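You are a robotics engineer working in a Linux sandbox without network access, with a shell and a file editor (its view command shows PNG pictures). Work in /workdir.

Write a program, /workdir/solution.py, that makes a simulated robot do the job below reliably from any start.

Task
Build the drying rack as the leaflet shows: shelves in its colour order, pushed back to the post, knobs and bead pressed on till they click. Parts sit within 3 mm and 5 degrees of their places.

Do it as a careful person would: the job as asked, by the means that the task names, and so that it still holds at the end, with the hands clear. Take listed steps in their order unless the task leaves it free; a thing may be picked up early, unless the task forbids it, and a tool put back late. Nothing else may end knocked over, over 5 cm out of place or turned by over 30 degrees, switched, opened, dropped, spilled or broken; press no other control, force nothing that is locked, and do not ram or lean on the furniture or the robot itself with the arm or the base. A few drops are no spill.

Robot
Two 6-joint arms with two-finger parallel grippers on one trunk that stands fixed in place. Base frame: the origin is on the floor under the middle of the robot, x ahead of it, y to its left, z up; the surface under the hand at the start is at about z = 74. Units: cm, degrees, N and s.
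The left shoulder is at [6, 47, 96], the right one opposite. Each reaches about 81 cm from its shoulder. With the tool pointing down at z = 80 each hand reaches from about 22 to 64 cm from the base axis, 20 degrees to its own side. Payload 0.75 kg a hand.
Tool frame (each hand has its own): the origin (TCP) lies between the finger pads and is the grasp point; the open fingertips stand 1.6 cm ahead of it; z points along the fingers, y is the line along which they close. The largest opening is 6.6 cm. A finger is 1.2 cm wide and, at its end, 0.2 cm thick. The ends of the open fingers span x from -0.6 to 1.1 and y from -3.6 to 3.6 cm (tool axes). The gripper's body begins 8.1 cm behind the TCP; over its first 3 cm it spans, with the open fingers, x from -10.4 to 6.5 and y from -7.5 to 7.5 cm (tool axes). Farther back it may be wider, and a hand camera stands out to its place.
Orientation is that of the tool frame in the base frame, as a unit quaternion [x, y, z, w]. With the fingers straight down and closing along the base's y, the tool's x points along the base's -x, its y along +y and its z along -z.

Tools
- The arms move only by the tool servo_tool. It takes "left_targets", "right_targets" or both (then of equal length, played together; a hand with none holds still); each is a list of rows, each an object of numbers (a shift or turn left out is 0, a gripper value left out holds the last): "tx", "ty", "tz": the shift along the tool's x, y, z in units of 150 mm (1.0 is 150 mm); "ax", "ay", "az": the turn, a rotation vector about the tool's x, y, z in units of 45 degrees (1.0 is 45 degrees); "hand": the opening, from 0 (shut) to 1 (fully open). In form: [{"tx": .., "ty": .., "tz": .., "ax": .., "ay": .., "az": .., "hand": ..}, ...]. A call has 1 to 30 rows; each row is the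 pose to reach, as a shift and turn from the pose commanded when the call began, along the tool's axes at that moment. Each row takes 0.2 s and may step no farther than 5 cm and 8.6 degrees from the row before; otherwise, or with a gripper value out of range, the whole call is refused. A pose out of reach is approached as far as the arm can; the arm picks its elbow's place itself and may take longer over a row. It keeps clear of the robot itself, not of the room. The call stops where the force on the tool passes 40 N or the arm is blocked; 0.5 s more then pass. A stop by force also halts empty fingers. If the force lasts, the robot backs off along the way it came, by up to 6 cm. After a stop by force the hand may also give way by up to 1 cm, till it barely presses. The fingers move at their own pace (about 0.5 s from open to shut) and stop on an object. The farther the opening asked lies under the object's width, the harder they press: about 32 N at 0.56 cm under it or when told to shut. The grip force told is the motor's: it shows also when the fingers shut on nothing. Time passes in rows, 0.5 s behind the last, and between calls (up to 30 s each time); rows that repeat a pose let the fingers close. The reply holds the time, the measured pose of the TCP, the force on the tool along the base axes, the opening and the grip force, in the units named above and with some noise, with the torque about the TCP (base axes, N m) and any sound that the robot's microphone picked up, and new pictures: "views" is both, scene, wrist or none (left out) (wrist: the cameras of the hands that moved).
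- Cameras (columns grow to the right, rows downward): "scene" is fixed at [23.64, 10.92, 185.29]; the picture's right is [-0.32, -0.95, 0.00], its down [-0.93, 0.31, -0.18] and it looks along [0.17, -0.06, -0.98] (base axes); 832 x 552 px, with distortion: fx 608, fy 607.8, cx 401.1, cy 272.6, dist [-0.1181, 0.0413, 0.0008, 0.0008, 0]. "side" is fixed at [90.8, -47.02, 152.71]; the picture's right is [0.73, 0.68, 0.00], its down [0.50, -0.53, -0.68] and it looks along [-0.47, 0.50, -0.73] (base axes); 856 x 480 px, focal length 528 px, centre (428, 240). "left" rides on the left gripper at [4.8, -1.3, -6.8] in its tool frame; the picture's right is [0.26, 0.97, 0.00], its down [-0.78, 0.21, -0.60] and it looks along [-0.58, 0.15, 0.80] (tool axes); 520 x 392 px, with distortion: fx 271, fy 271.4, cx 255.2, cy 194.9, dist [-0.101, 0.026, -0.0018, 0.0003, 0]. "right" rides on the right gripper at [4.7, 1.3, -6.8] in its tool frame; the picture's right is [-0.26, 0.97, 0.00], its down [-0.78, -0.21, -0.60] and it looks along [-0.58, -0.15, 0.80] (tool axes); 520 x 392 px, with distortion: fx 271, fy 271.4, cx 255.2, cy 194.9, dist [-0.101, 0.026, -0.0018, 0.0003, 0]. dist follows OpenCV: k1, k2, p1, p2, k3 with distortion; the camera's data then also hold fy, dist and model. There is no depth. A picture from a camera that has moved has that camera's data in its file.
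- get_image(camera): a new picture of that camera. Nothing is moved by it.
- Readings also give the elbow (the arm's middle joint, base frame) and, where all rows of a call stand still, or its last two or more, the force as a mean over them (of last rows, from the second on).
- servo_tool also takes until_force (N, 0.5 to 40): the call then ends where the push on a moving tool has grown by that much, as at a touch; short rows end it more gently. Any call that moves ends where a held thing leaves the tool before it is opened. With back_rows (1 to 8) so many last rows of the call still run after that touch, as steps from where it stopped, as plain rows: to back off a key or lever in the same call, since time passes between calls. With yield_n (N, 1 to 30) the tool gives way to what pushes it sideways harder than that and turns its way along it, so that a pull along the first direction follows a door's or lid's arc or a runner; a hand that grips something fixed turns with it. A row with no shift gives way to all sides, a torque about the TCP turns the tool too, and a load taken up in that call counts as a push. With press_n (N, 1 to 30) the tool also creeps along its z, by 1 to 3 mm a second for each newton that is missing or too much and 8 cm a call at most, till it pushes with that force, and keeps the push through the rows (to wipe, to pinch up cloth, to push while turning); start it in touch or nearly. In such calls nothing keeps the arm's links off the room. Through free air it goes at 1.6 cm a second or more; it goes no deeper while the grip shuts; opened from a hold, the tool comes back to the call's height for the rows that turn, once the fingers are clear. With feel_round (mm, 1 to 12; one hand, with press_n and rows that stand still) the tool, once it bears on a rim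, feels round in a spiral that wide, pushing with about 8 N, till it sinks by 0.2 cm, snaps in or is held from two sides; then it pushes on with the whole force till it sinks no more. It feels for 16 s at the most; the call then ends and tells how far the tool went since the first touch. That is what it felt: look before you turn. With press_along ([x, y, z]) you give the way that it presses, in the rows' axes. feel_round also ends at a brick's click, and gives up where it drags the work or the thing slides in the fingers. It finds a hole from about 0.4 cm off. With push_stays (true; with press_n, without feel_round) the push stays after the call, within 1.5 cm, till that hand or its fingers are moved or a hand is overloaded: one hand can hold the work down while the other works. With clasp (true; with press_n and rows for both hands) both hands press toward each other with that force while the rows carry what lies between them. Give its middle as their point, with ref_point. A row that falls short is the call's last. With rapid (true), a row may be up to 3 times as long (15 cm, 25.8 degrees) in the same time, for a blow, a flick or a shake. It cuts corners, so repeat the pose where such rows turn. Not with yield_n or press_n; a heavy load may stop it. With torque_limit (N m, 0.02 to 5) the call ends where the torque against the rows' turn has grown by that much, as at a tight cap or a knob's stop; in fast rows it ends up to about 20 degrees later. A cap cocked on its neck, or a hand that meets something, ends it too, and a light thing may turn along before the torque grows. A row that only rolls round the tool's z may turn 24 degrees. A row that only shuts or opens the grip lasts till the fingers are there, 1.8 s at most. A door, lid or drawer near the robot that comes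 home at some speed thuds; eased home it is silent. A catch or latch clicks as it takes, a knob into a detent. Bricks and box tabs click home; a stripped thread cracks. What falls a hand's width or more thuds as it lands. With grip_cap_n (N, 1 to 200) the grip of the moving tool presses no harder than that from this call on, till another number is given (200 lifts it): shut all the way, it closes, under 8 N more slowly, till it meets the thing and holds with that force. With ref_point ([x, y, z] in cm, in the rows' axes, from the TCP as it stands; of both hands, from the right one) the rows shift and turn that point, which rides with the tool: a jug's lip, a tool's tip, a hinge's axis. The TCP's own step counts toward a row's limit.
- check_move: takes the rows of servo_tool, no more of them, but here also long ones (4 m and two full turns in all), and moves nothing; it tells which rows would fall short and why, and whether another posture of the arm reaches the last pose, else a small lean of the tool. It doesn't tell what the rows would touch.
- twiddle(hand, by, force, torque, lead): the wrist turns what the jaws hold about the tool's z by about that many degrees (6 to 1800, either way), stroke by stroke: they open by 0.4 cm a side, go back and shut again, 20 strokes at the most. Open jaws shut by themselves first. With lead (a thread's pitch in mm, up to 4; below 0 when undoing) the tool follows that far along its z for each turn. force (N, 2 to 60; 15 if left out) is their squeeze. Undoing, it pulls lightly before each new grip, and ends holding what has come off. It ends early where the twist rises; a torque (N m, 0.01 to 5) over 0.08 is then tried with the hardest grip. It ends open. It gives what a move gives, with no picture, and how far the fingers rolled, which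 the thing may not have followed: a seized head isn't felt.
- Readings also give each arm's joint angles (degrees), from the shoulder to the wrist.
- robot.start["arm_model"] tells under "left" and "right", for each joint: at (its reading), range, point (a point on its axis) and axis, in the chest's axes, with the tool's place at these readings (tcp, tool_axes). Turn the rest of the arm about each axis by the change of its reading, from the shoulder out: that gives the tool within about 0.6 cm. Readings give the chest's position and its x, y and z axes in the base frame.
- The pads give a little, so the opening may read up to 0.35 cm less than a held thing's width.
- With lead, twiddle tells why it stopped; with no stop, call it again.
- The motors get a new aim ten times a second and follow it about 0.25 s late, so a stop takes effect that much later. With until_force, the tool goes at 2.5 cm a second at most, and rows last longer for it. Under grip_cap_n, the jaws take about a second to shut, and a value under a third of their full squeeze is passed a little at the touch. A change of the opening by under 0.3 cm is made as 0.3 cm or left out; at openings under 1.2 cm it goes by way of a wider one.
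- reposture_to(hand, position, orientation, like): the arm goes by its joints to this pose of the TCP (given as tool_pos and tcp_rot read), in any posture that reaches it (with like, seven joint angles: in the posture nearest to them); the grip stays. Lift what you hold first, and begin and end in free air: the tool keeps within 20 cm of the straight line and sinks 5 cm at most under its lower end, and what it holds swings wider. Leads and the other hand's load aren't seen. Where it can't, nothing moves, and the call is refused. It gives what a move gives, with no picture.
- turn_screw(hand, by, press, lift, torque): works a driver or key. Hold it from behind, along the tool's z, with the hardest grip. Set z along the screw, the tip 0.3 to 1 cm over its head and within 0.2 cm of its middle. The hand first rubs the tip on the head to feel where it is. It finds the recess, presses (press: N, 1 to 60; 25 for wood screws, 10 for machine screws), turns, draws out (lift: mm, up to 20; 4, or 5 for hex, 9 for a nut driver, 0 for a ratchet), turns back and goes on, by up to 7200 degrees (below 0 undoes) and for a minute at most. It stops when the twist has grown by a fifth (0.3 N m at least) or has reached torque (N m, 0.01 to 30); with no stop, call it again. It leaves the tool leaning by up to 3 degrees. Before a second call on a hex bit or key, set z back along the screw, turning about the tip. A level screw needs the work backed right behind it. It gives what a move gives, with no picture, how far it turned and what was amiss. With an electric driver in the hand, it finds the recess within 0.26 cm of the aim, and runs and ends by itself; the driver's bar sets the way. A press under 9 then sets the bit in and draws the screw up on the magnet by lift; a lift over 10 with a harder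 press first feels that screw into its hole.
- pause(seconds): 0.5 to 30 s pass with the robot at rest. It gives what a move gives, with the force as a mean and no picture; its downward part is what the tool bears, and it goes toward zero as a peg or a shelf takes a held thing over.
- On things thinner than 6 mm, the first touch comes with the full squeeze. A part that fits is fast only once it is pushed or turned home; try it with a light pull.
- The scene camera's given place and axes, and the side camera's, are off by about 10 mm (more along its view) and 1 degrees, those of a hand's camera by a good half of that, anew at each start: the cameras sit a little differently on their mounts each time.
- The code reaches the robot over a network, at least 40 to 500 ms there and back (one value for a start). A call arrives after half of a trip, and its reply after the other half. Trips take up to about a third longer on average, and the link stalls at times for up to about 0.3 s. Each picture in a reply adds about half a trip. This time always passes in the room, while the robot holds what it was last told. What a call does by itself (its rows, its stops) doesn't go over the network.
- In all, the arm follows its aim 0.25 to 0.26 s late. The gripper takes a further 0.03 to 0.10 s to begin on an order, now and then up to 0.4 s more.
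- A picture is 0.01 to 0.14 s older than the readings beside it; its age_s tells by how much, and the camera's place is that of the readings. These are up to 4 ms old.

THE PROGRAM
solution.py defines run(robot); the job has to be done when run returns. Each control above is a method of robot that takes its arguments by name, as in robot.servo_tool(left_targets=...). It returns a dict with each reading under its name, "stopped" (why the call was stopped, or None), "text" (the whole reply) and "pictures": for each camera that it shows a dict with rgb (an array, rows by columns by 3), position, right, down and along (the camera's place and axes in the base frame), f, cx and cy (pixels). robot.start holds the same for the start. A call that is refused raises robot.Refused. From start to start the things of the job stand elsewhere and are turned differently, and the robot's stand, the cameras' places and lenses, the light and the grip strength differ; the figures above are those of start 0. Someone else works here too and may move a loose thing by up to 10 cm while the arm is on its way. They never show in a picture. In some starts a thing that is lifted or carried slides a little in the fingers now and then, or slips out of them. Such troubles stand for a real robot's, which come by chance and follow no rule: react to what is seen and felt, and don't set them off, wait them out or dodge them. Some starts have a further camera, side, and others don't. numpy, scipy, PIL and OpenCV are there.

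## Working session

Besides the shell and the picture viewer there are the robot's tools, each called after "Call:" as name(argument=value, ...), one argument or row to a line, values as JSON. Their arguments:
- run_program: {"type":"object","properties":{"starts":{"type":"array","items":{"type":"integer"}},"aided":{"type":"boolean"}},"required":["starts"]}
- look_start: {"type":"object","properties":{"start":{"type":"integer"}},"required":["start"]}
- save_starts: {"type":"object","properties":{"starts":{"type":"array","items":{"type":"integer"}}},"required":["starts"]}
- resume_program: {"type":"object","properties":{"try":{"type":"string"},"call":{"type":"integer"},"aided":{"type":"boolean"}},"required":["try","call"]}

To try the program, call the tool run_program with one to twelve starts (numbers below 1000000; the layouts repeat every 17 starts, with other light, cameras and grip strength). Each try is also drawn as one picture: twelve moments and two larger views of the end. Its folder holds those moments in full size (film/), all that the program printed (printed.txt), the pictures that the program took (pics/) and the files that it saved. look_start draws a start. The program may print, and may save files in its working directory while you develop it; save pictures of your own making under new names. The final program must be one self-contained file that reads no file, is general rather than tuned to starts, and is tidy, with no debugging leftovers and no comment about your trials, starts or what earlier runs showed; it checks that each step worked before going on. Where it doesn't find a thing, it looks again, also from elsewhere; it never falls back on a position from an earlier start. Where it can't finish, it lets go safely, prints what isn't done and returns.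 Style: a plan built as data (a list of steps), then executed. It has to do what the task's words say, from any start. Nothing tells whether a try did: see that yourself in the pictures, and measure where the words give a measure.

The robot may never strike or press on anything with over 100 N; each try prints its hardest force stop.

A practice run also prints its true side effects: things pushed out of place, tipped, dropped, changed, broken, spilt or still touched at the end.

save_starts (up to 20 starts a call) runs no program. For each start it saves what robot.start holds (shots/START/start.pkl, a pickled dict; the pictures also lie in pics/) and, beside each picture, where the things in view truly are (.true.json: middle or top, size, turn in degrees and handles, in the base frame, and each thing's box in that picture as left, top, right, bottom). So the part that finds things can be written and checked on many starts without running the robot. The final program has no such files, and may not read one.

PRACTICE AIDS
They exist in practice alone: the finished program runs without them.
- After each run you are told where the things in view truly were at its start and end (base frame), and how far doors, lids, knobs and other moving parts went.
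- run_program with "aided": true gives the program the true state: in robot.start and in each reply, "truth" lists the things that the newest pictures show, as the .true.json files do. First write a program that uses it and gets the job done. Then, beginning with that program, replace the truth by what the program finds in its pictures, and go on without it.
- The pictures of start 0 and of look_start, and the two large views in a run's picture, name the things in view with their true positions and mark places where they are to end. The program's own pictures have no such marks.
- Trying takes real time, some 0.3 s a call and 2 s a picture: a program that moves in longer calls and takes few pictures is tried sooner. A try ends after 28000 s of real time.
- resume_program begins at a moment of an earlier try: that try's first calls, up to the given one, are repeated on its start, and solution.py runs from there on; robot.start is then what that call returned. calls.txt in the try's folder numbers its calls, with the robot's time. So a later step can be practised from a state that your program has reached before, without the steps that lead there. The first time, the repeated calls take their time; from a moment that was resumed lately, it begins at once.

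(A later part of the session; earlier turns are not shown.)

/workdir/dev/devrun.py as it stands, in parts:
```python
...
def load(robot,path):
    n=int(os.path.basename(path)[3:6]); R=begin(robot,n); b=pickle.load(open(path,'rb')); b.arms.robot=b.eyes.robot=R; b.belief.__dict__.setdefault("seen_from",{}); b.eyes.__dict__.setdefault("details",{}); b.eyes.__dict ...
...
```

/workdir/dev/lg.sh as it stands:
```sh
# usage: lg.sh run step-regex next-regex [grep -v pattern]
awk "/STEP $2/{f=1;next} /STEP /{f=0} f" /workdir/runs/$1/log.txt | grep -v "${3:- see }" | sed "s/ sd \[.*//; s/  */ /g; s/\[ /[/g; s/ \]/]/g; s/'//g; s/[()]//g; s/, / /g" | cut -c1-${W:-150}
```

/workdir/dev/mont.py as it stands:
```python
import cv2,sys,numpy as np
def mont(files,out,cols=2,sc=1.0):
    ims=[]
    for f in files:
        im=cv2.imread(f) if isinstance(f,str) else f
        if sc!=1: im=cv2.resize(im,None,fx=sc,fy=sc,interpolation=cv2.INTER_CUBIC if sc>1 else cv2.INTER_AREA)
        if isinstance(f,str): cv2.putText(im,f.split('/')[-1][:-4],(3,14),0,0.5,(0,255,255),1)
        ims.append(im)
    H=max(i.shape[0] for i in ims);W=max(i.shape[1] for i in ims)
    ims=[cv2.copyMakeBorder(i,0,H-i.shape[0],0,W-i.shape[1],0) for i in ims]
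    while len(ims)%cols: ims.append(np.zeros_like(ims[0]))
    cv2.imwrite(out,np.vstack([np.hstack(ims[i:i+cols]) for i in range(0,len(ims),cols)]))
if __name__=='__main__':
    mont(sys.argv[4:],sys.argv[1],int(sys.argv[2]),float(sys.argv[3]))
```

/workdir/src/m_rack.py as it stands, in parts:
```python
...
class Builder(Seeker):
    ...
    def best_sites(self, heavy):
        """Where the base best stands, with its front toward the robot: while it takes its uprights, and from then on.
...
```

Call:
run_program(
  starts=[136,137,138,139,140,141,142,143,144,150,151,152],
)

```text
start 136: the program ran to its end; ended at 1161 s after 750 calls; force stops 0; side effects: none; picture: runs/054_start136/film.png
truly, at the start (base frame, cm): rack base middle [51.2, 2.3, 75.0], turned -22.0 degrees; side panel middle [54.0, 43.1, 85.4], turned -90.0 degrees; side panel middle [51.9, -39.0, 85.4], turned 87.0 degrees; stop post middle [50.5, 19.5, 82.1], turned -90.0 degrees; yoke middle [55.5, -25.1, 76.0], turned -93.0 degrees; handle rod middle [57.1, 27.9, 76.1], turned 0.0 degrees; slatted shelf middle [40.0, 20.5, 75.5], turned 95.0 degrees; slatted shelf middle [35.4, -33.3, 75.5], turned -93.0 degrees; slatted shelf middle [37.3, 48.2, 75.4], turned 90.0 degrees; slatted shelf middle [36.2, -18.7, 75.5], turned -93.0 degrees; end bead middle [49.3, -15.2, 75.7], turned 177.0 degrees; shelf knob middle [61.6, 16.3, 75.2], turned 131.0 degrees; shelf knob middle [46.6, -10.9, 75.3], turned -178.0 degrees; shelf knob middle [63.3, 24.4, 74.9], turned 25.0 degrees; shelf knob middle [48.2, -27.5, 75.5], turned -37.0 degrees; rack board middle [42.6, -26.4, 75.1], turned -93.0 degrees
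truly, at the end (base frame, cm): rack base middle [45.2, 2.4, 75.0], turned -82.0 degrees; side panel middle [43.6, 7.9, 85.1], turned -82.0 degrees; side panel middle [45.2, -3.4, 85.1], turned 98.0 degrees; stop post middle [50.9, 3.2, 81.7], turned -135.0 degrees; yoke middle [44.4, 2.3, 91.4], turned -82.0 degrees; handle rod middle [44.4, 2.5, 94.1], turned 8.0 degrees; slatted shelf middle [42.3, 1.9, 78.1], turned -82.0 degrees; slatted shelf middle [42.3, 2.0, 81.6], turned -81.0 degrees; slatted shelf middle [42.2, 2.0, 85.1], turned -83.0 degrees; slatted shelf middle [42.3, 2.0, 88.6], turned -81.0 degrees; end bead middle [45.6, -5.7, 94.1], turned -172.0 degrees; shelf knob middle [35.8, 1.1, 79.0], turned 166.0 degrees; shelf knob middle [35.9, 1.0, 82.5], turned 70.0 degrees; shelf knob middle [35.7, 1.3, 86.0], turned 15.0 degrees; shelf knob middle [35.9, 1.0, 89.5], turned -147.0 degrees

start 137: the program ran to its end; ended at 1378 s after 1014 calls; force stops 0; side effects: none; picture: runs/054_start137/film.png
truly, at the start (base frame, cm): rack base middle [48.2, 3.7, 75.0], turned 75.0 degrees; side panel middle [49.0, 43.1, 85.4], turned -90.0 degrees; side panel middle [49.0, -39.1, 85.4], turned 90.0 degrees; stop post middle [45.5, 19.5, 82.1], turned -90.0 degrees; yoke middle [51.8, -25.0, 76.0], turned -90.0 degrees; handle rod middle [52.1, 27.9, 76.1], turned 0.0 degrees; slatted shelf middle [32.2, 23.7, 75.5], turned -90.0 degrees; slatted shelf middle [32.2, -34.3, 75.5], turned -90.0 degrees; slatted shelf middle [32.2, 38.3, 75.5], turned -90.0 degrees; slatted shelf middle [32.2, -19.7, 75.5], turned -90.0 degrees; end bead middle [45.1, -15.5, 75.7], turned -180.0 degrees; shelf knob middle [47.4, 39.1, 75.5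], turned 27.0 degrees; shelf knob middle [35.4, -8.8, 74.9], turned 170.0 degrees; shelf knob middle [56.5, 22.7, 75.2], turned -134.0 degrees; shelf knob middle [35.9, -44.3, 74.9], turned 0.0 degrees; rack board middle [39.0, -27.0, 75.1], turned -90.0 degrees
truly, at the end (base frame, cm): rack base middle [45.5, 4.8, 75.0], turned -90.0 degrees; side panel middle [44.7, 10.6, 85.1], turned -90.0 degrees; side panel middle [44.7, -0.8, 85.1], turned 90.0 degrees; stop post middle [51.1, 4.8, 81.7], turned -119.0 degrees; yoke middle [44.7, 4.9, 91.4], turned -90.0 degrees; handle rod middle [44.7, 5.1, 94.1], turned 0.0 degrees; slatted shelf middle [42.5, 4.9, 78.1], turned -91.0 degrees; slatted shelf middle [42.5, 4.9, 81.6], turned -89.0 degrees; slatted shelf middle [42.5, 4.8, 85.1], turned -89.0 degrees; slatted shelf middle [42.5, 4.9, 88.6], turned -91.0 degrees; end bead middle [44.7, -3.1, 94.1], turned -180.0 degrees; shelf knob middle [36.0, 5.0, 79.0], turned -79.0 degrees; shelf knob middle [36.0, 4.8, 82.5], turned 48.0 degrees; shelf knob middle [36.0, 4.8, 86.0], turned -168.0 degrees; shelf knob middle [36.0, 5.0, 89.5], turned 143.0 degrees; rack board middle [39.0, -27.0, 75.1], turned -90.0 degrees
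fit the post: the post does not go in

start 138: the program ran to its end; ended at 1256 s after 859 calls; force stops 0; side effects: none; picture: runs/054_start138/film.png
truly, at the start (base frame, cm): rack base middle [44.8, 6.3, 75.0], turned 25.0 degrees; side panel middle [54.0, 48.1, 85.4], turned -90.0 degrees; side panel middle [54.0, -34.1, 85.4], turned 90.0 degrees; stop post middle [50.5, 24.5, 82.1], turned -90.0 degrees; yoke middle [56.8, -20.0, 76.0], turned -90.0 degrees; handle rod middle [57.1, 32.9, 76.1], turned 0.0 degrees; slatted shelf middle [37.2, 28.7, 75.5], turned -90.0 degrees; slatted shelf middle [37.2, -29.3, 75.5], turned -90.0 degrees; slatted shelf middle [37.0, 47.7, 75.5], turned -29.0 degrees; slatted shelf middle [37.2, -14.7, 75.5], turned -90.0 degrees; end bead middle [50.2, -10.5, 75.7], turned -180.0 degrees; shelf knob middle [62.2, 39.1, 75.0], turned 90.0 degrees; shelf knob middle [50.0, -18.0, 75.5], turned 90.0 degrees; shelf knob middle [51.4, 39.9, 75.5], turned -62.0 degrees; shelf knob middle [48.9, -23.8, 75.5], turned 118.0 degrees; rack board middle [44.0, -22.0, 75.1], turned -90.0 degrees
truly, at the end (base frame, cm): rack base middle [45.0, 4.3, 75.0], turned -84.0 degrees; side panel middle [43.6, 9.9, 85.1], turned -84.0 degrees; side panel middle [44.8, -1.4, 85.1], turned 96.0 degrees; stop post middle [50.7, 5.0, 81.7], turned -24.0 degrees; yoke middle [44.2, 4.2, 91.4], turned -84.0 degrees; handle rod middle [44.2, 4.4, 94.1], turned 6.0 degrees; slatted shelf middle [42.0, 4.0, 78.1], turned -83.0 degrees; slatted shelf middle [42.0, 4.0, 81.6], turned -83.0 degrees; slatted shelf middle [42.2, 4.1, 85.1], turned -84.0 degrees; slatted shelf middle [42.0, 4.1, 88.6], turned -84.0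 degrees; end bead middle [45.1, -3.8, 94.1], turned -173.0 degrees; shelf knob middle [35.5, 3.2, 79.0], turned 141.0 degrees; shelf knob middle [35.5, 3.2, 82.5], turned 33.0 degrees; shelf knob middle [35.7, 3.4, 86.0], turned 5.0 degrees; shelf knob middle [35.5, 3.4, 89.5], turned 48.0 degrees
fit the right panel: the right panel is not where it was
press the bead on: the bead is not where it was

start 139: the program did not end by itself; ended at 24 s after 10 calls; force stops 0; side effects: none; picture: runs/054_start139/film.png
truly, at the start (base frame, cm): rack base middle [46.5, 12.6, 75.0], turned 178.0 degrees; side panel middle [54.0, 53.1, 85.4], turned -90.0 degrees; side panel middle [54.0, -29.1, 85.4], turned 90.0 degrees; stop post middle [50.5, 29.5, 82.1], turned -90.0 degrees; yoke middle [56.8, -15.0, 76.0], turned -90.0 degrees; handle rod middle [57.1, 37.9, 76.1], turned 0.0 degrees; slatted shelf middle [37.2, 33.7, 75.5], turned -90.0 degrees; slatted shelf middle [37.2, -24.3, 75.5], turned -90.0 degrees; slatted shelf middle [36.0, 56.8, 75.5], turned 91.0 degrees; slatted shelf middle [36.6, -4.9, 75.5], turned -178.0 degrees; end bead middle [50.1, -5.5, 75.7], turned -180.0 degrees; shelf knob middle [63.2, 36.9, 74.9], turned 53.0 degrees; shelf knob middle [53.9, -1.3, 75.3], turned -67.0 degrees; shelf knob middle [77.0, 51.4, 74.9], turned -135.0 degrees; shelf knob middle [55.1, -34.6, 74.9], turned 7.0 degrees; rack board middle [44.0, -17.0, 75.1], turned -90.0 degrees
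truly, at the end (base frame, cm): rack base middle [46.5, 12.6, 75.0], turned 178.0 degrees; side panel middle [54.0, 53.1, 85.4], turned -90.0 degrees; side panel middle [54.0, -29.1, 85.4], turned 90.0 degrees; stop post middle [50.5, 29.5, 82.1], turned -90.0 degrees; yoke middle [56.8, -15.0, 76.0], turned -90.0 degrees; handle rod middle [57.1, 37.9, 76.1], turned 0.0 degrees; slatted shelf middle [37.2, 33.7, 75.5], turned -90.0 degrees; slatted shelf middle [37.2, -24.3, 75.5], turned -90.0 degrees; slatted shelf middle [36.0, 56.8, 75.5], turned 91.0 degrees; slatted shelf middle [36.6, -4.9, 75.5], turned -178.0 degrees; end bead middle [50.1, -5.5, 75.7], turned -180.0 degrees; shelf knob middle [63.2, 36.9, 74.9], turned 53.0 degrees; shelf knob middle [53.9, -1.3, 75.3], turned -67.0 degrees; shelf knob middle [77.0, 51.4, 74.9], turned -135.0 degrees; shelf knob middle [55.1, -34.6, 74.9], turned 7.0 degrees; rack board middle [44.0, 41.0, 75.1], turned -90.0 degrees

start 140: the program ran to its end; ended at 1162 s after 885 calls; force stops 0; side effects: none; picture: runs/054_start140/film.png
truly, at the start (base frame, cm): rack base middle [40.5, 7.5, 75.0], turned 22.0 degrees; side panel middle [49.0, 48.1, 85.4], turned -90.0 degrees; side panel middle [49.0, -34.1, 85.4], turned 90.0 degrees; stop post middle [45.5, 24.5, 82.1], turned -90.0 degrees; yoke middle [51.8, -20.0, 76.0], turned -90.0 degrees; handle rod middle [52.1, 32.9, 76.1], turned 0.0 degrees; slatted shelf middle [32.2, 28.7, 75.5], turned -90.0 degrees; slatted shelf middle [34.0, -40.3, 75.4], turned -23.0 degrees; slatted shelf middle [29.5, 52.5, 75.5], turned 176.0 degrees; slatted shelf middle [28.5, -13.2, 75.5], turned -4.0 degrees; end bead middle [45.1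, -10.5, 75.7], turned -180.0 degrees; shelf knob middle [63.3, 38.9, 74.9], turned 38.0 degrees; shelf knob middle [37.7, -19.1, 75.5], turned 104.0 degrees; shelf knob middle [68.9, 32.5, 74.9], turned 83.0 degrees; shelf knob middle [31.0, -28.2, 75.5], turned 166.0 degrees; rack board middle [39.0, 36.0, 75.1], turned -90.0 degrees
truly, at the end (base frame, cm): rack base middle [44.4, 5.7, 75.0], turned -79.0 degrees; side panel middle [42.6, 11.2, 85.1], turned -79.0 degrees; side panel middle [44.7, -0.1, 85.1], turned 101.0 degrees; stop post middle [50.1, 6.8, 81.7], turned -18.0 degrees; yoke middle [43.7, 5.6, 91.4], turned -79.0 degrees; handle rod middle [43.6, 5.7, 94.1], turned -169.0 degrees; slatted shelf middle [41.5, 5.1, 78.1], turned -78.0 degrees; slatted shelf middle [41.6, 5.1, 81.6], turned -78.0 degrees; slatted shelf middle [41.5, 5.1, 85.1], turned -79.0 degrees; slatted shelf middle [41.5, 5.2, 88.6], turned -80.0 degrees; end bead middle [45.2, -2.3, 94.1], turned -169.0 degrees; shelf knob middle [35.1, 3.8, 79.0], turned 70.0 degrees; shelf knob middle [35.2, 3.8, 82.5], turned -93.0 degrees; shelf knob middle [35.1, 3.8, 86.0], turned 150.0 degrees; shelf knob middle [35.1, 4.0, 89.5], turned -61.0 degrees; rack board middle [39.2, -22.0, 75.1], turned -90.0 degrees
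press knob 1 on: the move was hindered: row 2 (row 2: the arm would meet the robot's body; short by 0.4 cm and 1.0 degrees)
press knob 1 on: the blue shelf is not where it was
press knob 1 on: the blue knob is not where it was

start 141: the program ran to its end; ended at 1236 s after 793 calls; force stops 0; side effects: none; picture: runs/054_start141/film.png
truly, at the start (base frame, cm): rack base middle [46.0, -8.6, 75.0], turned -116.0 degrees; side panel middle [53.6, 32.9, 85.4], turned -88.0 degrees; side panel middle [54.0, -49.1, 85.4], turned 90.0 degrees; stop post middle [50.8, 9.2, 82.1], turned -88.0 degrees; yoke middle [56.8, -35.0, 76.0], turned -90.0 degrees; handle rod middle [57.1, 17.8, 76.1], turned 2.0 degrees; slatted shelf middle [37.4, 13.0, 75.5], turned -88.0 degrees; slatted shelf middle [40.1, -48.3, 75.5], turned -176.0 degrees; slatted shelf middle [37.4, 31.8, 75.5], turned -95.0 degrees; slatted shelf middle [37.2, -29.7, 75.5], turned -90.0 degrees; end bead middle [50.1, -25.5, 75.7], turned -180.0 degrees; shelf knob middle [51.5, 26.4, 75.5], turned 163.0 degrees; shelf knob middle [55.0, -22.8, 75.5], turned -125.0 degrees; shelf knob middle [67.2, 24.2, 74.9], turned -119.0 degrees; shelf knob middle [53.3, -54.0, 74.9], turned 22.0 degrees; rack board middle [44.0, -37.0, 75.1], turned -90.0 degrees
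truly, at the end (base frame, cm): rack base middle [47.1, -8.0, 75.0], turned -88.0 degrees; side panel middle [46.2, -2.3, 85.1], turned -88.0 degrees; side panel middle [46.5, -13.8, 85.1], turned 92.0 degrees; stop post middle [52.8, -7.9, 81.7], turned -42.0 degrees; yoke middle [46.3, -8.1, 91.4], turned 92.0 degrees; handle rod middle [46.3, -7.9, 94.1], turned 2.0 degrees; slatted shelf middle [44.1, -8.1, 78.1], turned -89.0 degrees; slatted shelf middle [44.2, -8.1, 81.6], turned -89.0 degrees; slatted shelf middle [44.1, -8.1, 85.1], turned -89.0 degrees; slatted shelf middle [44.2, -8.0, 88.6], turned -88.0 degrees; end bead middle [46.5, -16.1, 94.1], turned 2.0 degrees; shelf knob middle [37.6, -8.2, 79.0], turned 66.0 degrees; shelf knob middle [37.6, -8.3, 82.5], turned -178.0 degrees; shelf knob middle [37.6, -8.2, 86.0], turned -128.0 degrees; shelf knob middle [37.7, -8.2, 89.5], turned 71.0 degrees

start 142: the program ran to its end; ended at 714 s after 409 calls; force stops 1, the hardest at 40 N; side effects: none; picture: runs/054_start142/film.png
truly, at the start (base frame, cm): rack base middle [49.4, -9.5, 75.0], turned 179.0 degrees; side panel middle [54.0, 33.1, 85.4], turned -90.0 degrees; side panel middle [54.0, -49.1, 85.4], turned 90.0 degrees; stop post middle [50.5, 9.5, 82.1], turned -90.0 degrees; yoke middle [56.8, -35.0, 76.0], turned -90.0 degrees; handle rod middle [57.1, 17.9, 76.1], turned 0.0 degrees; slatted shelf middle [34.4, 12.5, 75.5], turned -171.0 degrees; slatted shelf middle [39.9, -53.1, 75.5], turned 176.0 degrees; slatted shelf middle [37.0, 34.0, 75.5], turned -166.0 degrees; slatted shelf middle [37.2, -29.7, 75.5], turned -90.0 degrees; end bead middle [50.1, -25.5, 75.7], turned -180.0 degrees;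 shelf knob middle [53.1, 21.9, 75.5], turned -84.0 degrees; shelf knob middle [34.6, -17.9, 74.9], turned 59.0 degrees; shelf knob middle [61.6, 18.5, 75.2], turned -117.0 degrees; shelf knob middle [48.4, -37.0, 75.5], turned 33.0 degrees; rack board middle [44.0, -37.0, 75.1], turned -90.0 degrees
truly, at the end (base frame, cm): rack base middle [46.0, -15.6, 75.0], turned -170.0 degrees; side panel middle [52.1, -14.4, 85.5], turned -170.0 degrees; side panel middle [40.2, -15.8, 85.1], turned 10.0 degrees; stop post middle [46.9, -21.2, 81.7], turned -114.0 degrees; yoke middle [44.3, -12.1, 76.4], turned -88.0 degrees; handle rod middle [57.1, 17.9, 76.1], turned 0.0 degrees; slatted shelf middle [34.4, 12.5, 75.5], turned -171.0 degrees; slatted shelf middle [38.0, -59.3, 75.5], turned 178.0 degrees; slatted shelf middle [37.0, 34.0, 75.5], turned -166.0 degrees; slatted shelf middle [36.3, -36.1, 75.5], turned -93.0 degrees; end bead middle [49.3, -32.5, 75.7], turned 178.0 degrees; shelf knob middle [53.1, 21.9, 75.5], turned -84.0 degrees; shelf knob middle [34.6, -17.9, 74.9], turned 59.0 degrees; shelf knob middle [61.6, 18.5, 75.2], turned -117.0 degrees; shelf knob middle [47.1, -43.9, 75.5], turned 30.0 degrees
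fit the yoke: the move was hindered: stopped in row 8 (right hand): the force on the tool passed its limit at 40 N (the readings are from after the stop); the commanded pose is now the measured one
fit the yoke: the yoke is not where it was
fit the yoke: the base cannot be found
fit the yoke: the move was hindered: stopped in row 3 (right hand): the held thing left the tool; the commanded pose is now the measured one
fit the yoke: the move was hindered: stopped in row 5 (right hand): the held thing left the tool; the commanded pose is now the measured one
fit the yoke: the yoke is not where it was
fit the yoke: the yoke cannot be taken to its place as it lies
fit the yoke: the yoke is not where it was
fit the yoke: the yoke is not where it was
fit the yoke: the yoke is not where it was
failed fit the yoke

start 143: the program ran to its end; ended at 1166 s after 859 calls; force stops 1, the hardest at 40 N; side effects: none; picture: runs/054_start143/film.png
truly, at the start (base frame, cm): rack base middle [54.6, -2.6, 75.0], turned -92.0 degrees; side panel middle [54.6, 39.6, 85.4], turned -88.0 degrees; side panel middle [54.0, -44.1, 85.4], turned 90.0 degrees; stop post middle [52.0, 15.9, 82.1], turned -88.0 degrees; yoke middle [56.8, -30.0, 76.0], turned -90.0 degrees; handle rod middle [58.2, 24.5, 76.1], turned 2.0 degrees; slatted shelf middle [35.2, 14.3, 75.5], turned -3.0 degrees; slatted shelf middle [38.8, -42.9, 75.5], turned -157.0 degrees; slatted shelf middle [38.6, 34.7, 75.5], turned 148.0 degrees; slatted shelf middle [37.2, -24.7, 75.5], turned -90.0 degrees; end bead middle [50.2, -20.5, 75.7], turned -180.0 degrees; shelf knob middle [52.6, 27.7, 75.5], turned -98.0 degrees; shelf knob middle [50.3, -15.9, 75.2], turned -6.0 degrees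; shelf knob middle [58.6, 36.2, 75.5], turned -66.0 degrees; shelf knob middle [50.0, -36.0, 75.5], turned 90.0 degrees; rack board middle [44.0, -32.0, 75.1], turned -90.0 degrees
truly, at the end (base frame, cm): rack base middle [45.5, -0.6, 75.0], turned -82.0 degrees; side panel middle [43.9, 5.0, 85.1], turned -82.0 degrees; side panel middle [45.6, -6.3, 85.1], turned 98.0 degrees; stop post middle [51.3, 0.3, 81.7], turned -115.0 degrees; yoke middle [44.8, -0.6, 91.4], turned -82.0 degrees; handle rod middle [44.7, -0.4, 94.1], turned -172.0 degrees; slatted shelf middle [42.5, -1.0, 78.1], turned -82.0 degrees; slatted shelf middle [42.4, -0.9, 81.6], turned -82.0 degrees; slatted shelf middle [42.8, -1.0, 85.1], turned -82.0 degrees; slatted shelf middle [42.6, -1.0, 88.6], turned -81.0 degrees; end bead middle [45.9, -8.6, 94.1], turned -171.0 degrees; shelf knob middle [36.0, -1.9, 79.0], turned 165.0 degrees; shelf knob middle [36.0, -1.8, 82.5], turned -76.0 degrees; shelf knob middle [36.3, -1.9, 86.0], turned 136.0 degrees; shelf knob middle [36.2, -2.0, 89.5], turned -109.0 degrees

start 144: the program ran to its end; ended at 1393 s after 988 calls; force stops 0; side effects: none; picture: runs/054_start144/film.png
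truly, at the start (base frame, cm): rack base middle [47.0, 5.0, 75.0], turned 7.0 degrees; side panel middle [49.0, 48.1, 85.4], turned -90.0 degrees; side panel middle [49.0, -34.1, 85.4], turned 90.0 degrees; stop post middle [45.5, 24.5, 82.1], turned -90.0 degrees; yoke middle [51.8, -20.0, 76.0], turned -90.0 degrees; handle rod middle [52.1, 32.9, 76.1], turned 0.0 degrees; slatted shelf middle [32.2, 28.7, 75.5], turned -90.0 degrees; slatted shelf middle [32.2, -29.3, 75.5], turned -90.0 degrees; slatted shelf middle [32.2, 43.3, 75.5], turned -90.0 degrees; slatted shelf middle [32.2, -14.7, 75.5], turned -90.0 degrees; end bead middle [45.1, -10.5, 75.7], turned -180.0 degrees; shelf knob middle [56.4, 37.0, 75.2], turned 108.0 degrees; shelf knob middle [45.0, -18.0, 75.5], turned 90.0 degrees; shelf knob middle [71.3, 35.4, 74.9], turned -176.0 degrees; shelf knob middle [43.5, -21.9, 75.5], turned 147.0 degrees; rack board middle [39.0, 36.0, 75.1], turned -90.0 degrees
truly, at the end (base frame, cm): rack base middle [44.9, 4.4, 75.0], turned -88.0 degrees; side panel middle [43.9, 10.0, 85.1], turned -88.0 degrees; side panel middle [44.2, -1.3, 85.1], turned 92.0 degrees; stop post middle [50.6, 4.6, 81.7], turned -145.0 degrees; yoke middle [44.1, 4.4, 91.5], turned -88.0 degrees; handle rod middle [44.1, 4.5, 94.1], turned 2.0 degrees; slatted shelf middle [41.8, 4.3, 78.1], turned -89.0 degrees; slatted shelf middle [42.0, 4.2, 81.6], turned -88.0 degrees; slatted shelf middle [42.0, 4.3, 85.1], turned -89.0 degrees; slatted shelf middle [41.7, 4.3, 88.6], turned -89.0 degrees; end bead middle [44.3, -3.7, 94.1], turned -178.0 degrees; shelf knob middle [35.3, 4.2, 79.0], turned 88.0 degrees; shelf knob middle [35.4, 4.1, 82.5], turned -33.0 degrees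; shelf knob middle [35.5, 4.2, 86.0], turned 174.0 degrees; shelf knob middle [35.2, 4.2, 89.5], turned 32.0 degrees; rack board middle [39.0, -22.0, 75.1], turned -90.0 degrees
fit the right panel: the right panel does not go in
slide shelf 3 in: the move was hindered: stopped in row 6 (left hand): the held thing left the tool; the commanded pose is now the measured one

start 150: the program ran to its end; ended at 1283 s after 841 calls; force stops 0; side effects: none; picture: runs/054_start150/film.png
truly, at the start (base frame, cm): rack base middle [45.8, -9.8, 75.0], turned 0.0 degrees; side panel middle [49.0, 33.1, 85.4], turned -90.0 degrees; side panel middle [49.0, -49.1, 85.4], turned 90.0 degrees; stop post middle [45.5, 9.5, 82.1], turned -90.0 degrees; yoke middle [51.8, -35.0, 76.0], turned -90.0 degrees; handle rod middle [52.1, 17.9, 76.1], turned 0.0 degrees; slatted shelf middle [32.2, 13.7, 75.5], turned -90.0 degrees; slatted shelf middle [28.8, -41.7, 75.5], turned 175.0 degrees; slatted shelf middle [34.6, 35.9, 75.6], turned -16.0 degrees; slatted shelf middle [29.1, -18.8, 75.4], turned -179.0 degrees; end bead middle [45.2, -25.5, 75.7], turned -180.0 degrees; shelf knob middle [66.1, 19.4, 74.9], turned 2.0 degrees; shelf knob middle [39.7, -29.3, 75.5], turned 130.0 degrees; shelf knob middle [71.7, 21.1, 74.9], turned 60.0 degrees; shelf knob middle [40.8, -53.1, 74.9], turned -37.0 degrees; rack board middle [39.0, 21.0, 75.1], turned -90.0 degrees
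truly, at the end (base frame, cm): rack base middle [45.2, -6.0, 75.0], turned -112.0 degrees; side panel middle [46.6, -0.4, 85.1], turned -112.0 degrees; side panel middle [42.3, -11.0, 85.1], turned 68.0 degrees; stop post middle [50.5, -8.2, 81.7], turned 12.0 degrees; yoke middle [44.4, -5.7, 91.4], turned 68.0 degrees; handle rod middle [44.5, -5.6, 94.1], turned 158.0 degrees; slatted shelf middle [42.4, -4.9, 78.2], turned -112.0 degrees; slatted shelf middle [42.4, -5.0, 81.7], turned -112.0 degrees; slatted shelf middle [42.5, -5.0, 85.2], turned -112.0 degrees; slatted shelf middle [42.5, -5.0, 88.7], turned -111.0 degrees; end bead middle [41.4, -13.2, 94.1], turned -22.0 degrees; shelf knob middle [36.4, -2.5, 79.0], turned 12.0 degrees; shelf knob middle [36.4, -2.6, 82.5], turned 12.0 degrees; shelf knob middle [36.4, -2.6, 86.0], turned 98.0 degrees; shelf knob middle [36.4, -2.7, 89.5], turned 76.0 degrees; rack board middle [38.9, 21.0, 75.1], turned -90.0 degrees

start 151: the program ran to its end; ended at 1164 s after 817 calls; force stops 0; side effects: none; picture: runs/054_start151/film.png
truly, at the start (base frame, cm): rack base middle [49.6, -3.4, 75.0], turned -90.0 degrees; side panel middle [49.0, 38.1, 85.4], turned -90.0 degrees; side panel middle [49.0, -44.1, 85.4], turned 90.0 degrees; stop post middle [45.5, 14.5, 82.1], turned -90.0 degrees; yoke middle [51.8, -30.0, 76.0], turned -90.0 degrees; handle rod middle [52.1, 22.9, 76.1], turned 0.0 degrees; slatted shelf middle [32.2, 18.7, 75.5], turned -90.0 degrees; slatted shelf middle [32.2, -39.3, 75.5], turned -90.0 degrees; slatted shelf middle [31.0, 40.8, 75.5], turned 169.0 degrees; slatted shelf middle [32.2, -24.7, 75.5], turned -90.0 degrees; end bead middle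 [45.1, -20.5, 75.7], turned -180.0 degrees; shelf knob middle [46.1, 18.3, 75.5], turned 0.0 degrees; shelf knob middle [34.8, -13.0, 74.9], turned -35.0 degrees; shelf knob middle [58.1, 26.2, 74.9], turned 79.0 degrees; shelf knob middle [45.0, -36.0, 75.5], turned 90.0 degrees; rack board middle [39.0, -32.0, 75.1], turned -90.0 degrees
truly, at the end (base frame, cm): rack base middle [45.6, -0.2, 75.0], turned -81.0 degrees; side panel middle [43.9, 5.2, 85.1], turned -81.0 degrees; side panel middle [45.7, -6.0, 85.1], turned 99.0 degrees; stop post middle [51.2, 0.7, 81.7], turned -136.0 degrees; yoke middle [44.8, -0.4, 91.4], turned 99.0 degrees; handle rod middle [44.8, -0.2, 94.1], turned 10.0 degrees; slatted shelf middle [42.6, -0.7, 78.1], turned -81.0 degrees; slatted shelf middle [42.6, -0.7, 81.6], turned -81.0 degrees; slatted shelf middle [42.6, -0.8, 85.1], turned -81.0 degrees; slatted shelf middle [42.7, -0.7, 88.6], turned -80.0 degrees; end bead middle [46.1, -8.3, 94.1], turned -170.0 degrees; shelf knob middle [36.1, -1.7, 79.0], turned 147.0 degrees; shelf knob middle [36.2, -1.7, 82.5], turned -157.0 degrees; shelf knob middle [36.1, -1.7, 86.0], turned 16.0 degrees; shelf knob middle [36.2, -1.8, 89.5], turned -157.0 degrees; rack board middle [39.1, 26.0, 75.1], turned -90.0 degrees

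start 152: the program ran to its end; ended at 1219 s after 842 calls; force stops 0; side effects: none; picture: runs/054_start152/film.png
truly, at the start (base frame, cm): rack base middle [44.8, -3.0, 75.0], turned -174.0 degrees; side panel middle [54.0, 38.1, 85.4], turned -90.0 degrees; side panel middle [54.2, -43.7, 85.4], turned 91.0 degrees; stop post middle [50.5, 14.5, 82.1], turned -90.0 degrees; yoke middle [56.8, -29.5, 76.0], turned -89.0 degrees; handle rod middle [57.1, 22.9, 76.1], turned 0.0 degrees; slatted shelf middle [37.8, 17.5, 75.5], turned 57.0 degrees; slatted shelf middle [38.1, -43.8, 75.5], turned -159.0 degrees; slatted shelf middle [38.3, 35.4, 75.5], turned -93.0 degrees; slatted shelf middle [37.1, -24.5, 75.5], turned -89.0 degrees; end bead middle [50.0, -20.1, 75.7], turned -179.0 degrees; shelf knob middle [63.2, 13.3, 74.9], turned 30.0 degrees; shelf knob middle [58.5, -18.5, 75.5], turned 19.0 degrees; shelf knob middle [63.3, 33.7, 74.9], turned -82.0 degrees; shelf knob middle [50.1, -38.3, 75.5], turned 144.0 degrees; rack board middle [44.0, -31.7, 75.1], turned -89.0 degrees
truly, at the end (base frame, cm): rack base middle [47.2, -1.4, 75.0], turned -89.0 degrees; side panel middle [46.3, 4.2, 85.1], turned -89.0 degrees; side panel middle [46.6, -7.2, 85.1], turned 91.0 degrees; stop post middle [53.0, -1.3, 81.7], turned -141.0 degrees; yoke middle [46.5, -1.5, 91.4], turned -88.0 degrees; handle rod middle [46.4, -1.3, 94.1], turned -178.0 degrees; slatted shelf middle [44.2, -1.5, 78.1], turned -89.0 degrees; slatted shelf middle [44.2, -1.5, 81.6], turned -89.0 degrees; slatted shelf middle [44.4, -1.5, 85.1], turned -89.0 degrees; slatted shelf middle [44.2, -1.5, 88.6], turned -88.0 degrees; end bead middle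 [46.7, -9.5, 94.1], turned -178.0 degrees; shelf knob middle [37.7, -1.7, 79.0], turned 16.0 degrees; shelf knob middle [37.7, -1.6, 82.5], turned -28.0 degrees; shelf knob middle [37.9, -1.5, 86.0], turned -65.0 degrees; shelf knob middle [37.7, -1.6, 89.5], turned -24.0 degrees
press the bead on: the bead is not where it was
slide shelf 1 in: the blue shelf is not where it was
```

```bash
cd /workdir; ls -la runs/054_start139 runs/054_start139/pics | head -50; cat runs/054_start139/printed.txt | tail -20; cat runs/054_start139/calls.txt | cut -c1-200; tail -30 runs/054_start139/log.txt | cut -c1-160
```

```text
runs/054_start139:
total 2696
drwxr-xr-x   5 agent agent    4096 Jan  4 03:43 .
drwxr-xr-x 154 agent agent    4096 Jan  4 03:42 ..
-rw-r--r--   1 agent agent     194 Jan  1  1970 calls.txt
-rw-r--r--   1 agent agent   44595 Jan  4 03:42 ck_000_survey.pkl
-rw-r--r--   1 agent agent  579625 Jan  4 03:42 ck_009_leaflet.pkl
-rw-r--r--   1 agent agent  583928 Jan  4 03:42 ck_010_base.pkl
drwxr-xr-x   2 agent agent    4096 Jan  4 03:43 film
-rw-r--r--   1 agent agent 1343742 Jan  1  1970 film.png
-rw-r--r--   1 agent agent    2560 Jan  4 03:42 log.txt
drwxr-xr-x   2 agent agent    4096 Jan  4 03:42 ov
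drwxr-xr-x   2 agent agent    4096 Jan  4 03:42 pics
-rw-r--r--   1 agent agent       0 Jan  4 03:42 printed.txt
-rw-r--r--   1 agent agent  171130 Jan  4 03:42 solution.py

runs/054_start139/pics:
total 3812
drwxr-xr-x 2 agent agent   4096 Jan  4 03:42 .
drwxr-xr-x 5 agent agent   4096 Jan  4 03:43 ..
-rw-r--r-- 1 agent agent    270 Jan  1  1970 000_left.json
-rw-r--r-- 1 agent agent 306177 Jan  1  1970 000_left.png
-rw-r--r-- 1 agent agent    272 Jan  1  1970 000_right.json
-rw-r--r-- 1 agent agent 276320 Jan  1  1970 000_right.png
-rw-r--r-- 1 agent agent    271 Jan  1  1970 000_scene.json
-rw-r--r-- 1 agent agent 675286 Jan  1  1970 000_scene.png
-rw-r--r-- 1 agent agent    197 Jan  1  1970 000_side.json
-rw-r--r-- 1 agent agent 646023 Jan  1  1970 000_side.png
-rw-r--r-- 1 agent agent    271 Jan  1  1970 004_scene.json
-rw-r--r-- 1 agent agent 680429 Jan  1  1970 004_scene.png
-rw-r--r-- 1 agent agent    269 Jan  1  1970 007_left.json
-rw-r--r-- 1 agent agent 313499 Jan  1  1970 007_left.png
-rw-r--r-- 1 agent agent    275 Jan  1  1970 011_right.json
-rw-r--r-- 1 agent agent 276047 Jan  1  1970 011_right.png
-rw-r--r-- 1 agent agent    271 Jan  1  1970 013_scene.json
-rw-r--r-- 1 agent agent 675430 Jan  1  1970 013_scene.png
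1 3.0 s servo_tool
2 5.9 s servo_tool
3 6.1 s get_image
4 13.8 s servo_tool
5 14.0 s get_image
6 17.1 s servo_tool
7 20.4 s servo_tool
8 20.6 s get_image
9 24.1 s servo_tool
10 24.3 s get_image
   3    5.9   see scene leaflet sup 0.94 n 203 far 135 sur 0 [ 0.    0.02  0.14 -0.33 -0.45  0.08]
   3    5.9   spot scene left board [0.78] [41.53 39.16 73.57] 
   3    5.9   see scene left board sup 0.84 n 273 far 155 sur 4 [-0.03  0.06  0.12  0.41 -0.59  0.32]
   3    5.9   spot scene right board [0.74] [ 42.95 -18.2   74.24] 
   3    5.9   see scene right board sup 0.79 n 287 far 151 sur 1 [ 0.   -0.03 -0.18 -0.24 -0.1   0.04]
   3    5.9   spot scene base [0.57, 0.45] [45.02 11.64 75.43] 
   3    5.9   see scene base sup 0.80 n 222 far 150 sur 6 [-0.01  0.04  0.21  0.35 -0.16  0.08]
   3    5.9   spot scene blue shelf [0.94, 0.51, 0.19] [38.73 32.66 74.28] 
   3    5.9   see scene blue shelf sup 0.87 n 409 far 155 sur 1 [-0.01  0.08  0.1  -0.08  0.14 -0.05]
   3    5.9   spot scene green shelf [0.98, 0.54] [ 38.73 -25.58  74.22] 
   3    5.9   see scene green shelf sup 0.88 n 430 far 154 sur 1 [ 0.05  0.04  0.13 -0.05  0.06 -0.01]
   3    5.9   spot scene yellow shelf [0.44, 0.27] [32.72 55.84 73.5 ] 
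   3    5.9   see scene yellow shelf sup 0.75 n 394 far 163 sur 1 [-0.14  0.3   0.15 -0.73 -1.09 -0.08]
   3    5.9   spot scene red shelf [0.91, 0.48, 0.19] [35.89 -8.12 74.38] 
   3    5.9   see scene red shelf sup 0.82 n 446 far 153 sur 1 [ 0.02  0.03  0.09  0.26 -0.15 -0.06]
   3    5.9   see scene left panel sup 0.59 n 313 far 149 sur 0 [-0.06 -0.03  0.   -0.32  0.26 -0.04]
   3    5.9   see scene post sup 0.75 n 41 far 146 sur 1 [-0.04 -0.14  0.03  0.93  0.76 -0.08]
   3    5.9   see scene rod sup 0.70 n 62 far 153 sur 10 [-0.08 -0.08  0.15 -0.04 -0.11  0.08]
   3    5.9   see scene right panel sup 0.50 n 264 far 142 sur 1 [ 0.05  0.04 -0.    0.01  0.33 -0.72]
   3    5.9   see scene yoke sup 0.93 n 142 far 149 sur 0 [-0.05 -0.   -0.02  0.03 -0.11 -0.15]
   3    5.9   spot scene blue knob [0.79, 0.0, -0.16] [62.2 35.8 74.9] 
   3    5.9   spot scene green knob [0.88, 0.21, 0.05] [53.  -2.4 74.9] 
   3    5.9   spot scene yellow knob [0.95] [76.  50.4 74.9] 
   3    5.9   spot scene red knob [0.58, 0.08, 0.06] [ 54.2 -35.8  74.9] 
   5   13.8   see left base sup 0.83 n 338 far 31 sur 3 [-0.29 -2.01 -0.01  0.73 -0.69 -2.39]
   8   20.4   see right base sup 0.71 n 461 far 23 sur 1 [-0.26 -0.31 -0.09 -0.03  0.3   0.55]
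   9   24.1 STEP leaflet
  10   24.1   see scene leaflet sup 0.94 n 203 far 135 sur 0 [ 0.03 -0.02 -0.22 -0.07  0.1  -0.02]
  10   24.1   note order ('blue', 'green', 'yellow', 'red') 1.70
  10   24.1 STEP base
```

```bash
cd /workdir; W=150 bash dev/lg.sh 054_start142 "push" XXX; W=170 bash dev/lg.sh 054_start142 "yoke" XXX | head -60
```

```text
 202 337.1 see left base sup 0.59 n 439 far 16 sur 2 [-0.03 -0.01 0.05 0.47 -0.14 0.04]
 207 344.1 miss poke [0.25 0.07 0.18]
 214 360.8 see left base sup 0.52 n 438 far 16 sur 16 [-0.87 0.06 0.31 0.05 -4.41 3.76]
 214 360.8 note choice yoke right cost 0.3 grip 5 stops 2
 215 363.6 ! servo_tool stopped in row 8 right hand: the force on the tool passed its limit at 40 N the readings are from after the stop; the commanded pose is now the me
 215 363.6 TROUBLE the move was hindered: stopped in row 8 right hand: the force on the tool passed its limit at 40 N the readings are from after the stop; the commanded 
 217 365.4 note choice yoke right cost 0.3 grip 5 stops 2
 219 367.7 see right yoke sup 0.27 n 224 far 16 sur 21 [-0. -0.33 0.09 0.19 -0.72 2.14]
 219 367.7 TROUBLE the yoke is not where it was
 224 377.6 see scene base sup 0.09 n 648 far 118 sur 2 [-0.1 -0.11 -0.03 -0.27 0.19 0.15]
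 224 377.6 see scene yoke sup 0.44 n 149 far 131 sur 744 [-2.03 -1.05 0.04 -0.72 -0.73 2.37]
 224 377.6 see scene rod sup 0.66 n 71 far 130 sur 18 [0.04 -0.02 0.06 0.01 0.03 -0.09]
 224 377.6 see scene left board sup 0.81 n 222 far 130 sur 2 [-0.05 0.01 -0.18 0.07 0.31 0.03]
 224 377.6 see scene right board sup 0.34 n 233 far 131 sur 503 [-1.08 -1.11 -0.04 0.11 -0.04 2.48]
 224 377.6 see scene blue shelf sup 0.90 n 581 far 129 sur 0 [0. 0. 0.04 0.04 0.1 -0.]
 224 377.6 see scene green shelf sup 0.21 n 534 far 137 sur 8 [-0.02 0.17 0.01 -0.17 -0.01 -0.65]
 224 377.6 see scene yellow shelf sup 0.91 n 561 far 134 sur 0 [0.02 -0. 0.09 -0.1 -0.14 -0.01]
 224 377.6 see scene red shelf sup 0.61 n 476 far 130 sur 2396 [-3.11 -0.87 0.12 -0.17 1.87 2.53]
 227 381.5 spot scene right board [0.48] [43.4 -43.68 74.27] 
 227 381.5 see scene right board sup 0.80 n 219 far 133 sur 1 [-0.06 -0.02 -0.05 0.19 0.13 -0.11]
 228 381.5 spot scene base [0.17] [46.49 -15.43 75.8] 
 228 381.5 see scene base sup 0.46 n 720 far 119 sur 3 [0.01 -0.01 0.02 0.62 -0.23 -0.06]
 230 387.4 see right base sup 0.31 n 404 far 16 sur 25 [-0.12 0.01 -0.17 -0.85 -1.02 -0.82]
 232 391.4 spot side base [] 
 234 394.1 spot scene base [0.05] [46.53 -15.43 75.77] 
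 234 394.1 see scene base sup 0.45 n 720 far 119 sur 2 [0.01 -0.02 0.02 0.44 -0.23 -0.12]
 236 399.0 see right base sup 0.32 n 412 far 17 sur 32 [-0.07 -0.01 -0.14 -1.22 -0.85 -0.82]
 239 404.5 spot side base [] 
 241 408.7 spot right base [] 
 243 414.2 spot left base [] 
 245 417.6 spot right base [] 
 247 421.6 spot left base [] 
 249 426.4 spot right base [0.06] [46.75 -15.25 76.31] 
 249 426.4 see right base sup 0.50 n 65 far 43 sur 1 [-0.02 -0.07 0.01 0.15 -0.05 0.66]
 251 431.9 see right base sup 0.28 n 451 far 17 sur 6 [-0.2 -0. -0.24 -0.58 -0.29 0.53]
 253 434.4 spot left base [] 
 255 439.8 spot right base [] 
 255 439.8 TROUBLE the base cannot be found
 260 450.1 see scene base sup 0.48 n 756 far 119 sur 2 [-0.09 -0.17 0.01 0.5 -0.21 0.08]
 260 450.1 see scene yoke sup 0.44 n 151 far 131 sur 657 [-2.02 -1.04 0.04 -0.79 -0.41 2.38]
 260 450.1 see scene rod sup 0.65 n 71 far 130 sur 9 [0.05 -0.03 0.06 -0. 0.01 -0.12]
 260 450.1 see scene left board sup 0.81 n 222 far 130 sur 1 [-0.04 0.02 -0.14 -0.03 0.28 0.06]
 260 450.1 see scene right board sup 0.80 n 220 far 132 sur 1 [0.02 0. -0.03 0.11 0.16 0.01]
 260 450.1 see scene blue shelf sup 0.90 n 586 far 129 sur 0 [0.01 -0. 0.05 0. -0.02 -0.03]
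 260 450.1 see scene green shelf sup 0.22 n 540 far 137 sur 12 [0.02 0.24 0. 0.07 -0.13 0.]
 260 450.1 see scene yellow shelf sup 0.91 n 561 far 134 sur 0 [0.03 -0. 0.09 -0.06 -0.19 0.01]
 260 450.1 see scene red shelf sup 0.86 n 475 far 131 sur 1637 [-3.38 -0.21 0.12 0.05 -1.25 -0.07]
 263 454.4 spot scene base [0.06] [46.57 -15.43 75.82] 
 263 454.4 see scene base sup 0.47 n 735 far 119 sur 2 [-0. -0.02 0.02 0.47 -0.18 -0.2]
 265 459.2 see right base sup 0.32 n 412 far 17 sur 36 [-0.08 -0.03 -0.13 -1.38 -1.03 -0.72]
 268 464.9 spot side base [] 
 269 464.9 spot scene base [0.05] [46.58 -15.43 75.88] 
 269 464.9 see scene base sup 0.48 n 757 far 119 sur 2 [0. -0.03 0.02 0.39 -0.27 -0.13]
 271 471.1 see right base sup 0.34 n 415 far 17 sur 36 [-0.09 -0.07 -0.08 -1.08 -0.94 -1.03]
 273 475.1 spot side base [] 
 275 480.3 spot left base [] 
 277 484.9 spot right base [] 
 279 488.9 spot left base [] 
 281 492.4 spot right base [0.21] [46.62 -15.47 77.13] 
 281 492.4 see right base sup 0.59 n 362 far 36 sur 6 [-0.25 0.13 0.02 -0.72 0.31 -1.29]
 283 499.6 see right base sup 0.29 n 438 far 17 sur 5 [-0.17 0.02 -0.14 -0.49 0.11 0.14]
 286 507.1 spot scene green shelf [0.93 0.49 0.17] [38.75 -61.91 73.89] 
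 286 507.1 see scene green shelf sup 0.85 n 515 far 139 sur 0 [0.19 0.01 0.15 -0.06 0.91 0.08]
```

```bash
cd /workdir; sed -n 283,310p src/m_rack.py; grep "choice post" runs/054_start142/log.txt; ls runs/054_start142/ov | sed -n '/^19/p;/^2[01]/p'; python dev/mont.py v/m.jpg 2 0.55 runs/054_start142/ov/202_left.jpg runs/054_start142/ov/214_left.jpg
```

```text
        self.eyes.look(hand, "base")
        self.arms.line(hand, self.belief.pose("base") @ hold.grip.tool, 0.4, free=False)
        self.let_go(hold)
        self.belief.loosen("base", spread((0.3, 0.3, 0.1), (1, 1, 3)))
        self.belief.assume(None, "base", path[-1], FLAT)
        self.arms.grip(hand, OPEN)
        if not self.eyes.look(hand, "base"):
            raise Missing("base")

    def push_base(self):
        """Push the base back to its last site, where there is room before it for the shelves. Open fingers keep it square."""
        site = self.base_at(self.sites[1])
        way = site[:3, 1]
        for _ in range(4):
            if way @ (site - self.belief.pose("base"))[:3, 3] < 0.9:
                self.reserved = Boxes.of()
                return
            hand, tip = self.touch("base", BASE_FRONT, way)
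            tool = self.arms.tool(hand)
            self.arms.creep(hand, moved(tool, apply(site, BASE_FRONT) - apply(tool, tip)), tip, 0.25, 0.3)
            self.belief.local["base"] = moved(site, (apply(self.arms.tool(hand), tip) - apply(site, BASE_FRONT)) * [1, 1, 0])
            self.belief.loosen("base", spread((0.5, 0.3, 0.02), (0.1, 0.1, 2.5)))
            self.draw_back(hand, way)
            if not self.eyes.look(hand, "base"):
                raise Missing("base")
        raise Trouble("the base did not come to its site")

    # Parts that go into a seat
 167  285.4   note choice post right cost 4.0 grip 17 stops 2
190_left.jpg
192_right.jpg
193_left.jpg
195_right.jpg
196_left.jpg
199_right.jpg
200_left.jpg
202_left.jpg
214_left.jpg
219_right.jpg
```

View /workdir/v/m.jpg

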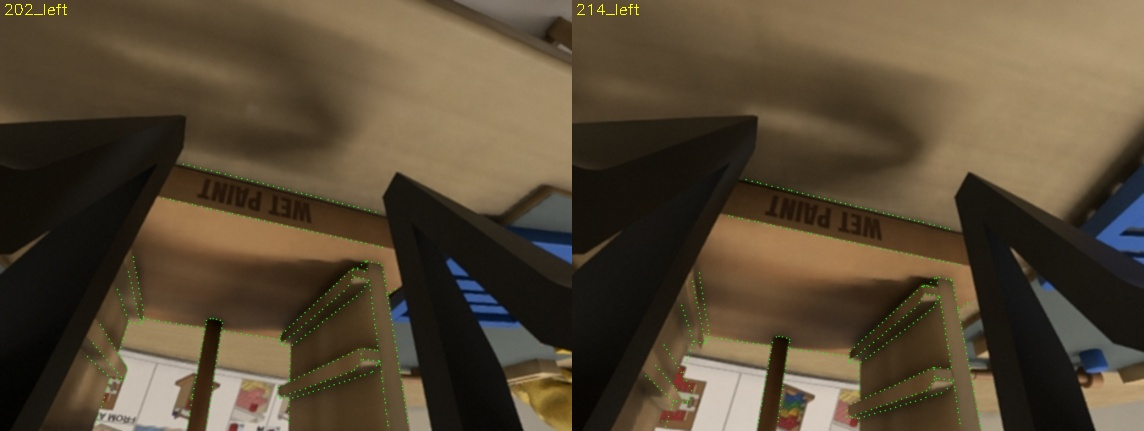

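```bash
cd /workdir/dev; cat > t103.py <<'EOF'
from rp import *
import resource,tracemalloc
for run in sys.argv[1:]:
    f=glob.glob(f'/workdir/runs/{run}/ck_*_base.pkl')[0]; b=pickle.load(open(f,'rb')); G['file']=sys.stdout
    t0=time.process_time(); r0=resource.getrusage(0).ru_maxrss/1e3; s=b.best_sites(set())
    print(run,s,'%.0f s'%(time.process_time()-t0),'rss %.0f -> %.0f MB'%(r0,resource.getrusage(0).ru_maxrss/1e3),'clutter',len(b.clutter.halves) if hasattr(b.clutter,'halves') else '')
EOF
python t103.py 054_start139; python t103.py 054_start141; python t103.py 054_start136; free -m; cat /sys/fs/cgroup/memory.max /sys/fs/cgroup/memory.events 2>/dev/null; sed -n '/^class Boxes/,$p' ../src/a_geom.py
```

```text
  note site cost 19.0 nearer 0 ['red shelf']
054_start139 (array([45.  ,  9.  , -1.43]), array([45.  ,  9.  , -1.43])) 49 s rss 98 -> 707 MB clutter 39
  note site cost 23.4 nearer 7 []
054_start141 (array([39.5 , -7.5 , -1.57]), array([46.5 , -7.5 , -1.57])) 207 s rss 99 -> 769 MB clutter 52
  note site cost 11.5 nearer 4 []
054_start136 (array([41.04,  0.94, -1.43]), array([45.  ,  1.5 , -1.43])) 61 s rss 98 -> 529 MB clutter 29
               total        used        free      shared  buff/cache   available
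Mem:            3984         440        3370          13         450        3544
Swap:              0           0           0
```

```bash
cd /workdir/dev; cat > t104.py <<'EOF'
from rp import *
import cProfile,pstats
f=glob.glob(f'/workdir/runs/{sys.argv[1]}/ck_*_base.pkl')[0]; b=pickle.load(open(f,'rb')); G['file']=sys.stdout
o=b.options; T={}
def opt(name,*a,**k):
    t=time.process_time(); r=o(name,*a,**k); T.setdefault(name,[]).append(time.process_time()-t); return r
b.options=opt
cProfile.run('b.best_sites(set())','/tmp/prof'); pstats.Stats('/tmp/prof').sort_stats('tottime').print_stats(8)
print({k:(len(v),round(sum(v))) for k,v in T.items()})
EOF
python t104.py 054_start136 | cut -c1-150 | grep -v "^$"
```

```text
  note site cost 11.5 nearer 4 []
Mon Jan  4 04:28:48 2027    /tmp/prof
         21032056 function calls (20854334 primitive calls) in 66.022 seconds
   Ordered by: internal time
   List reduced from 183 to 8 due to restriction <8>
   ncalls  tottime  percall  cumtime  percall filename:lineno(function)
    11080   27.946    0.003   51.707    0.005 /workdir/src/b_shape.py:190(room)
   357211   17.768    0.000   17.768    0.000 {method 'reduce' of 'numpy.ufunc' objects}
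    11080    1.786    0.000    1.786    0.000 {method 'nonzero' of 'numpy.ndarray' objects}
    53849    1.065    0.000    1.582    0.000 /workdir/src/b_shape.py:174(at)
{'yoke': (300, 8), 'rod': (300, 3), 'blue shelf': (254, 5), 'green shelf': (218, 4), 'yellow shelf': (194, 3), 'red shelf': (168, 2), 'post': (136, 35
```

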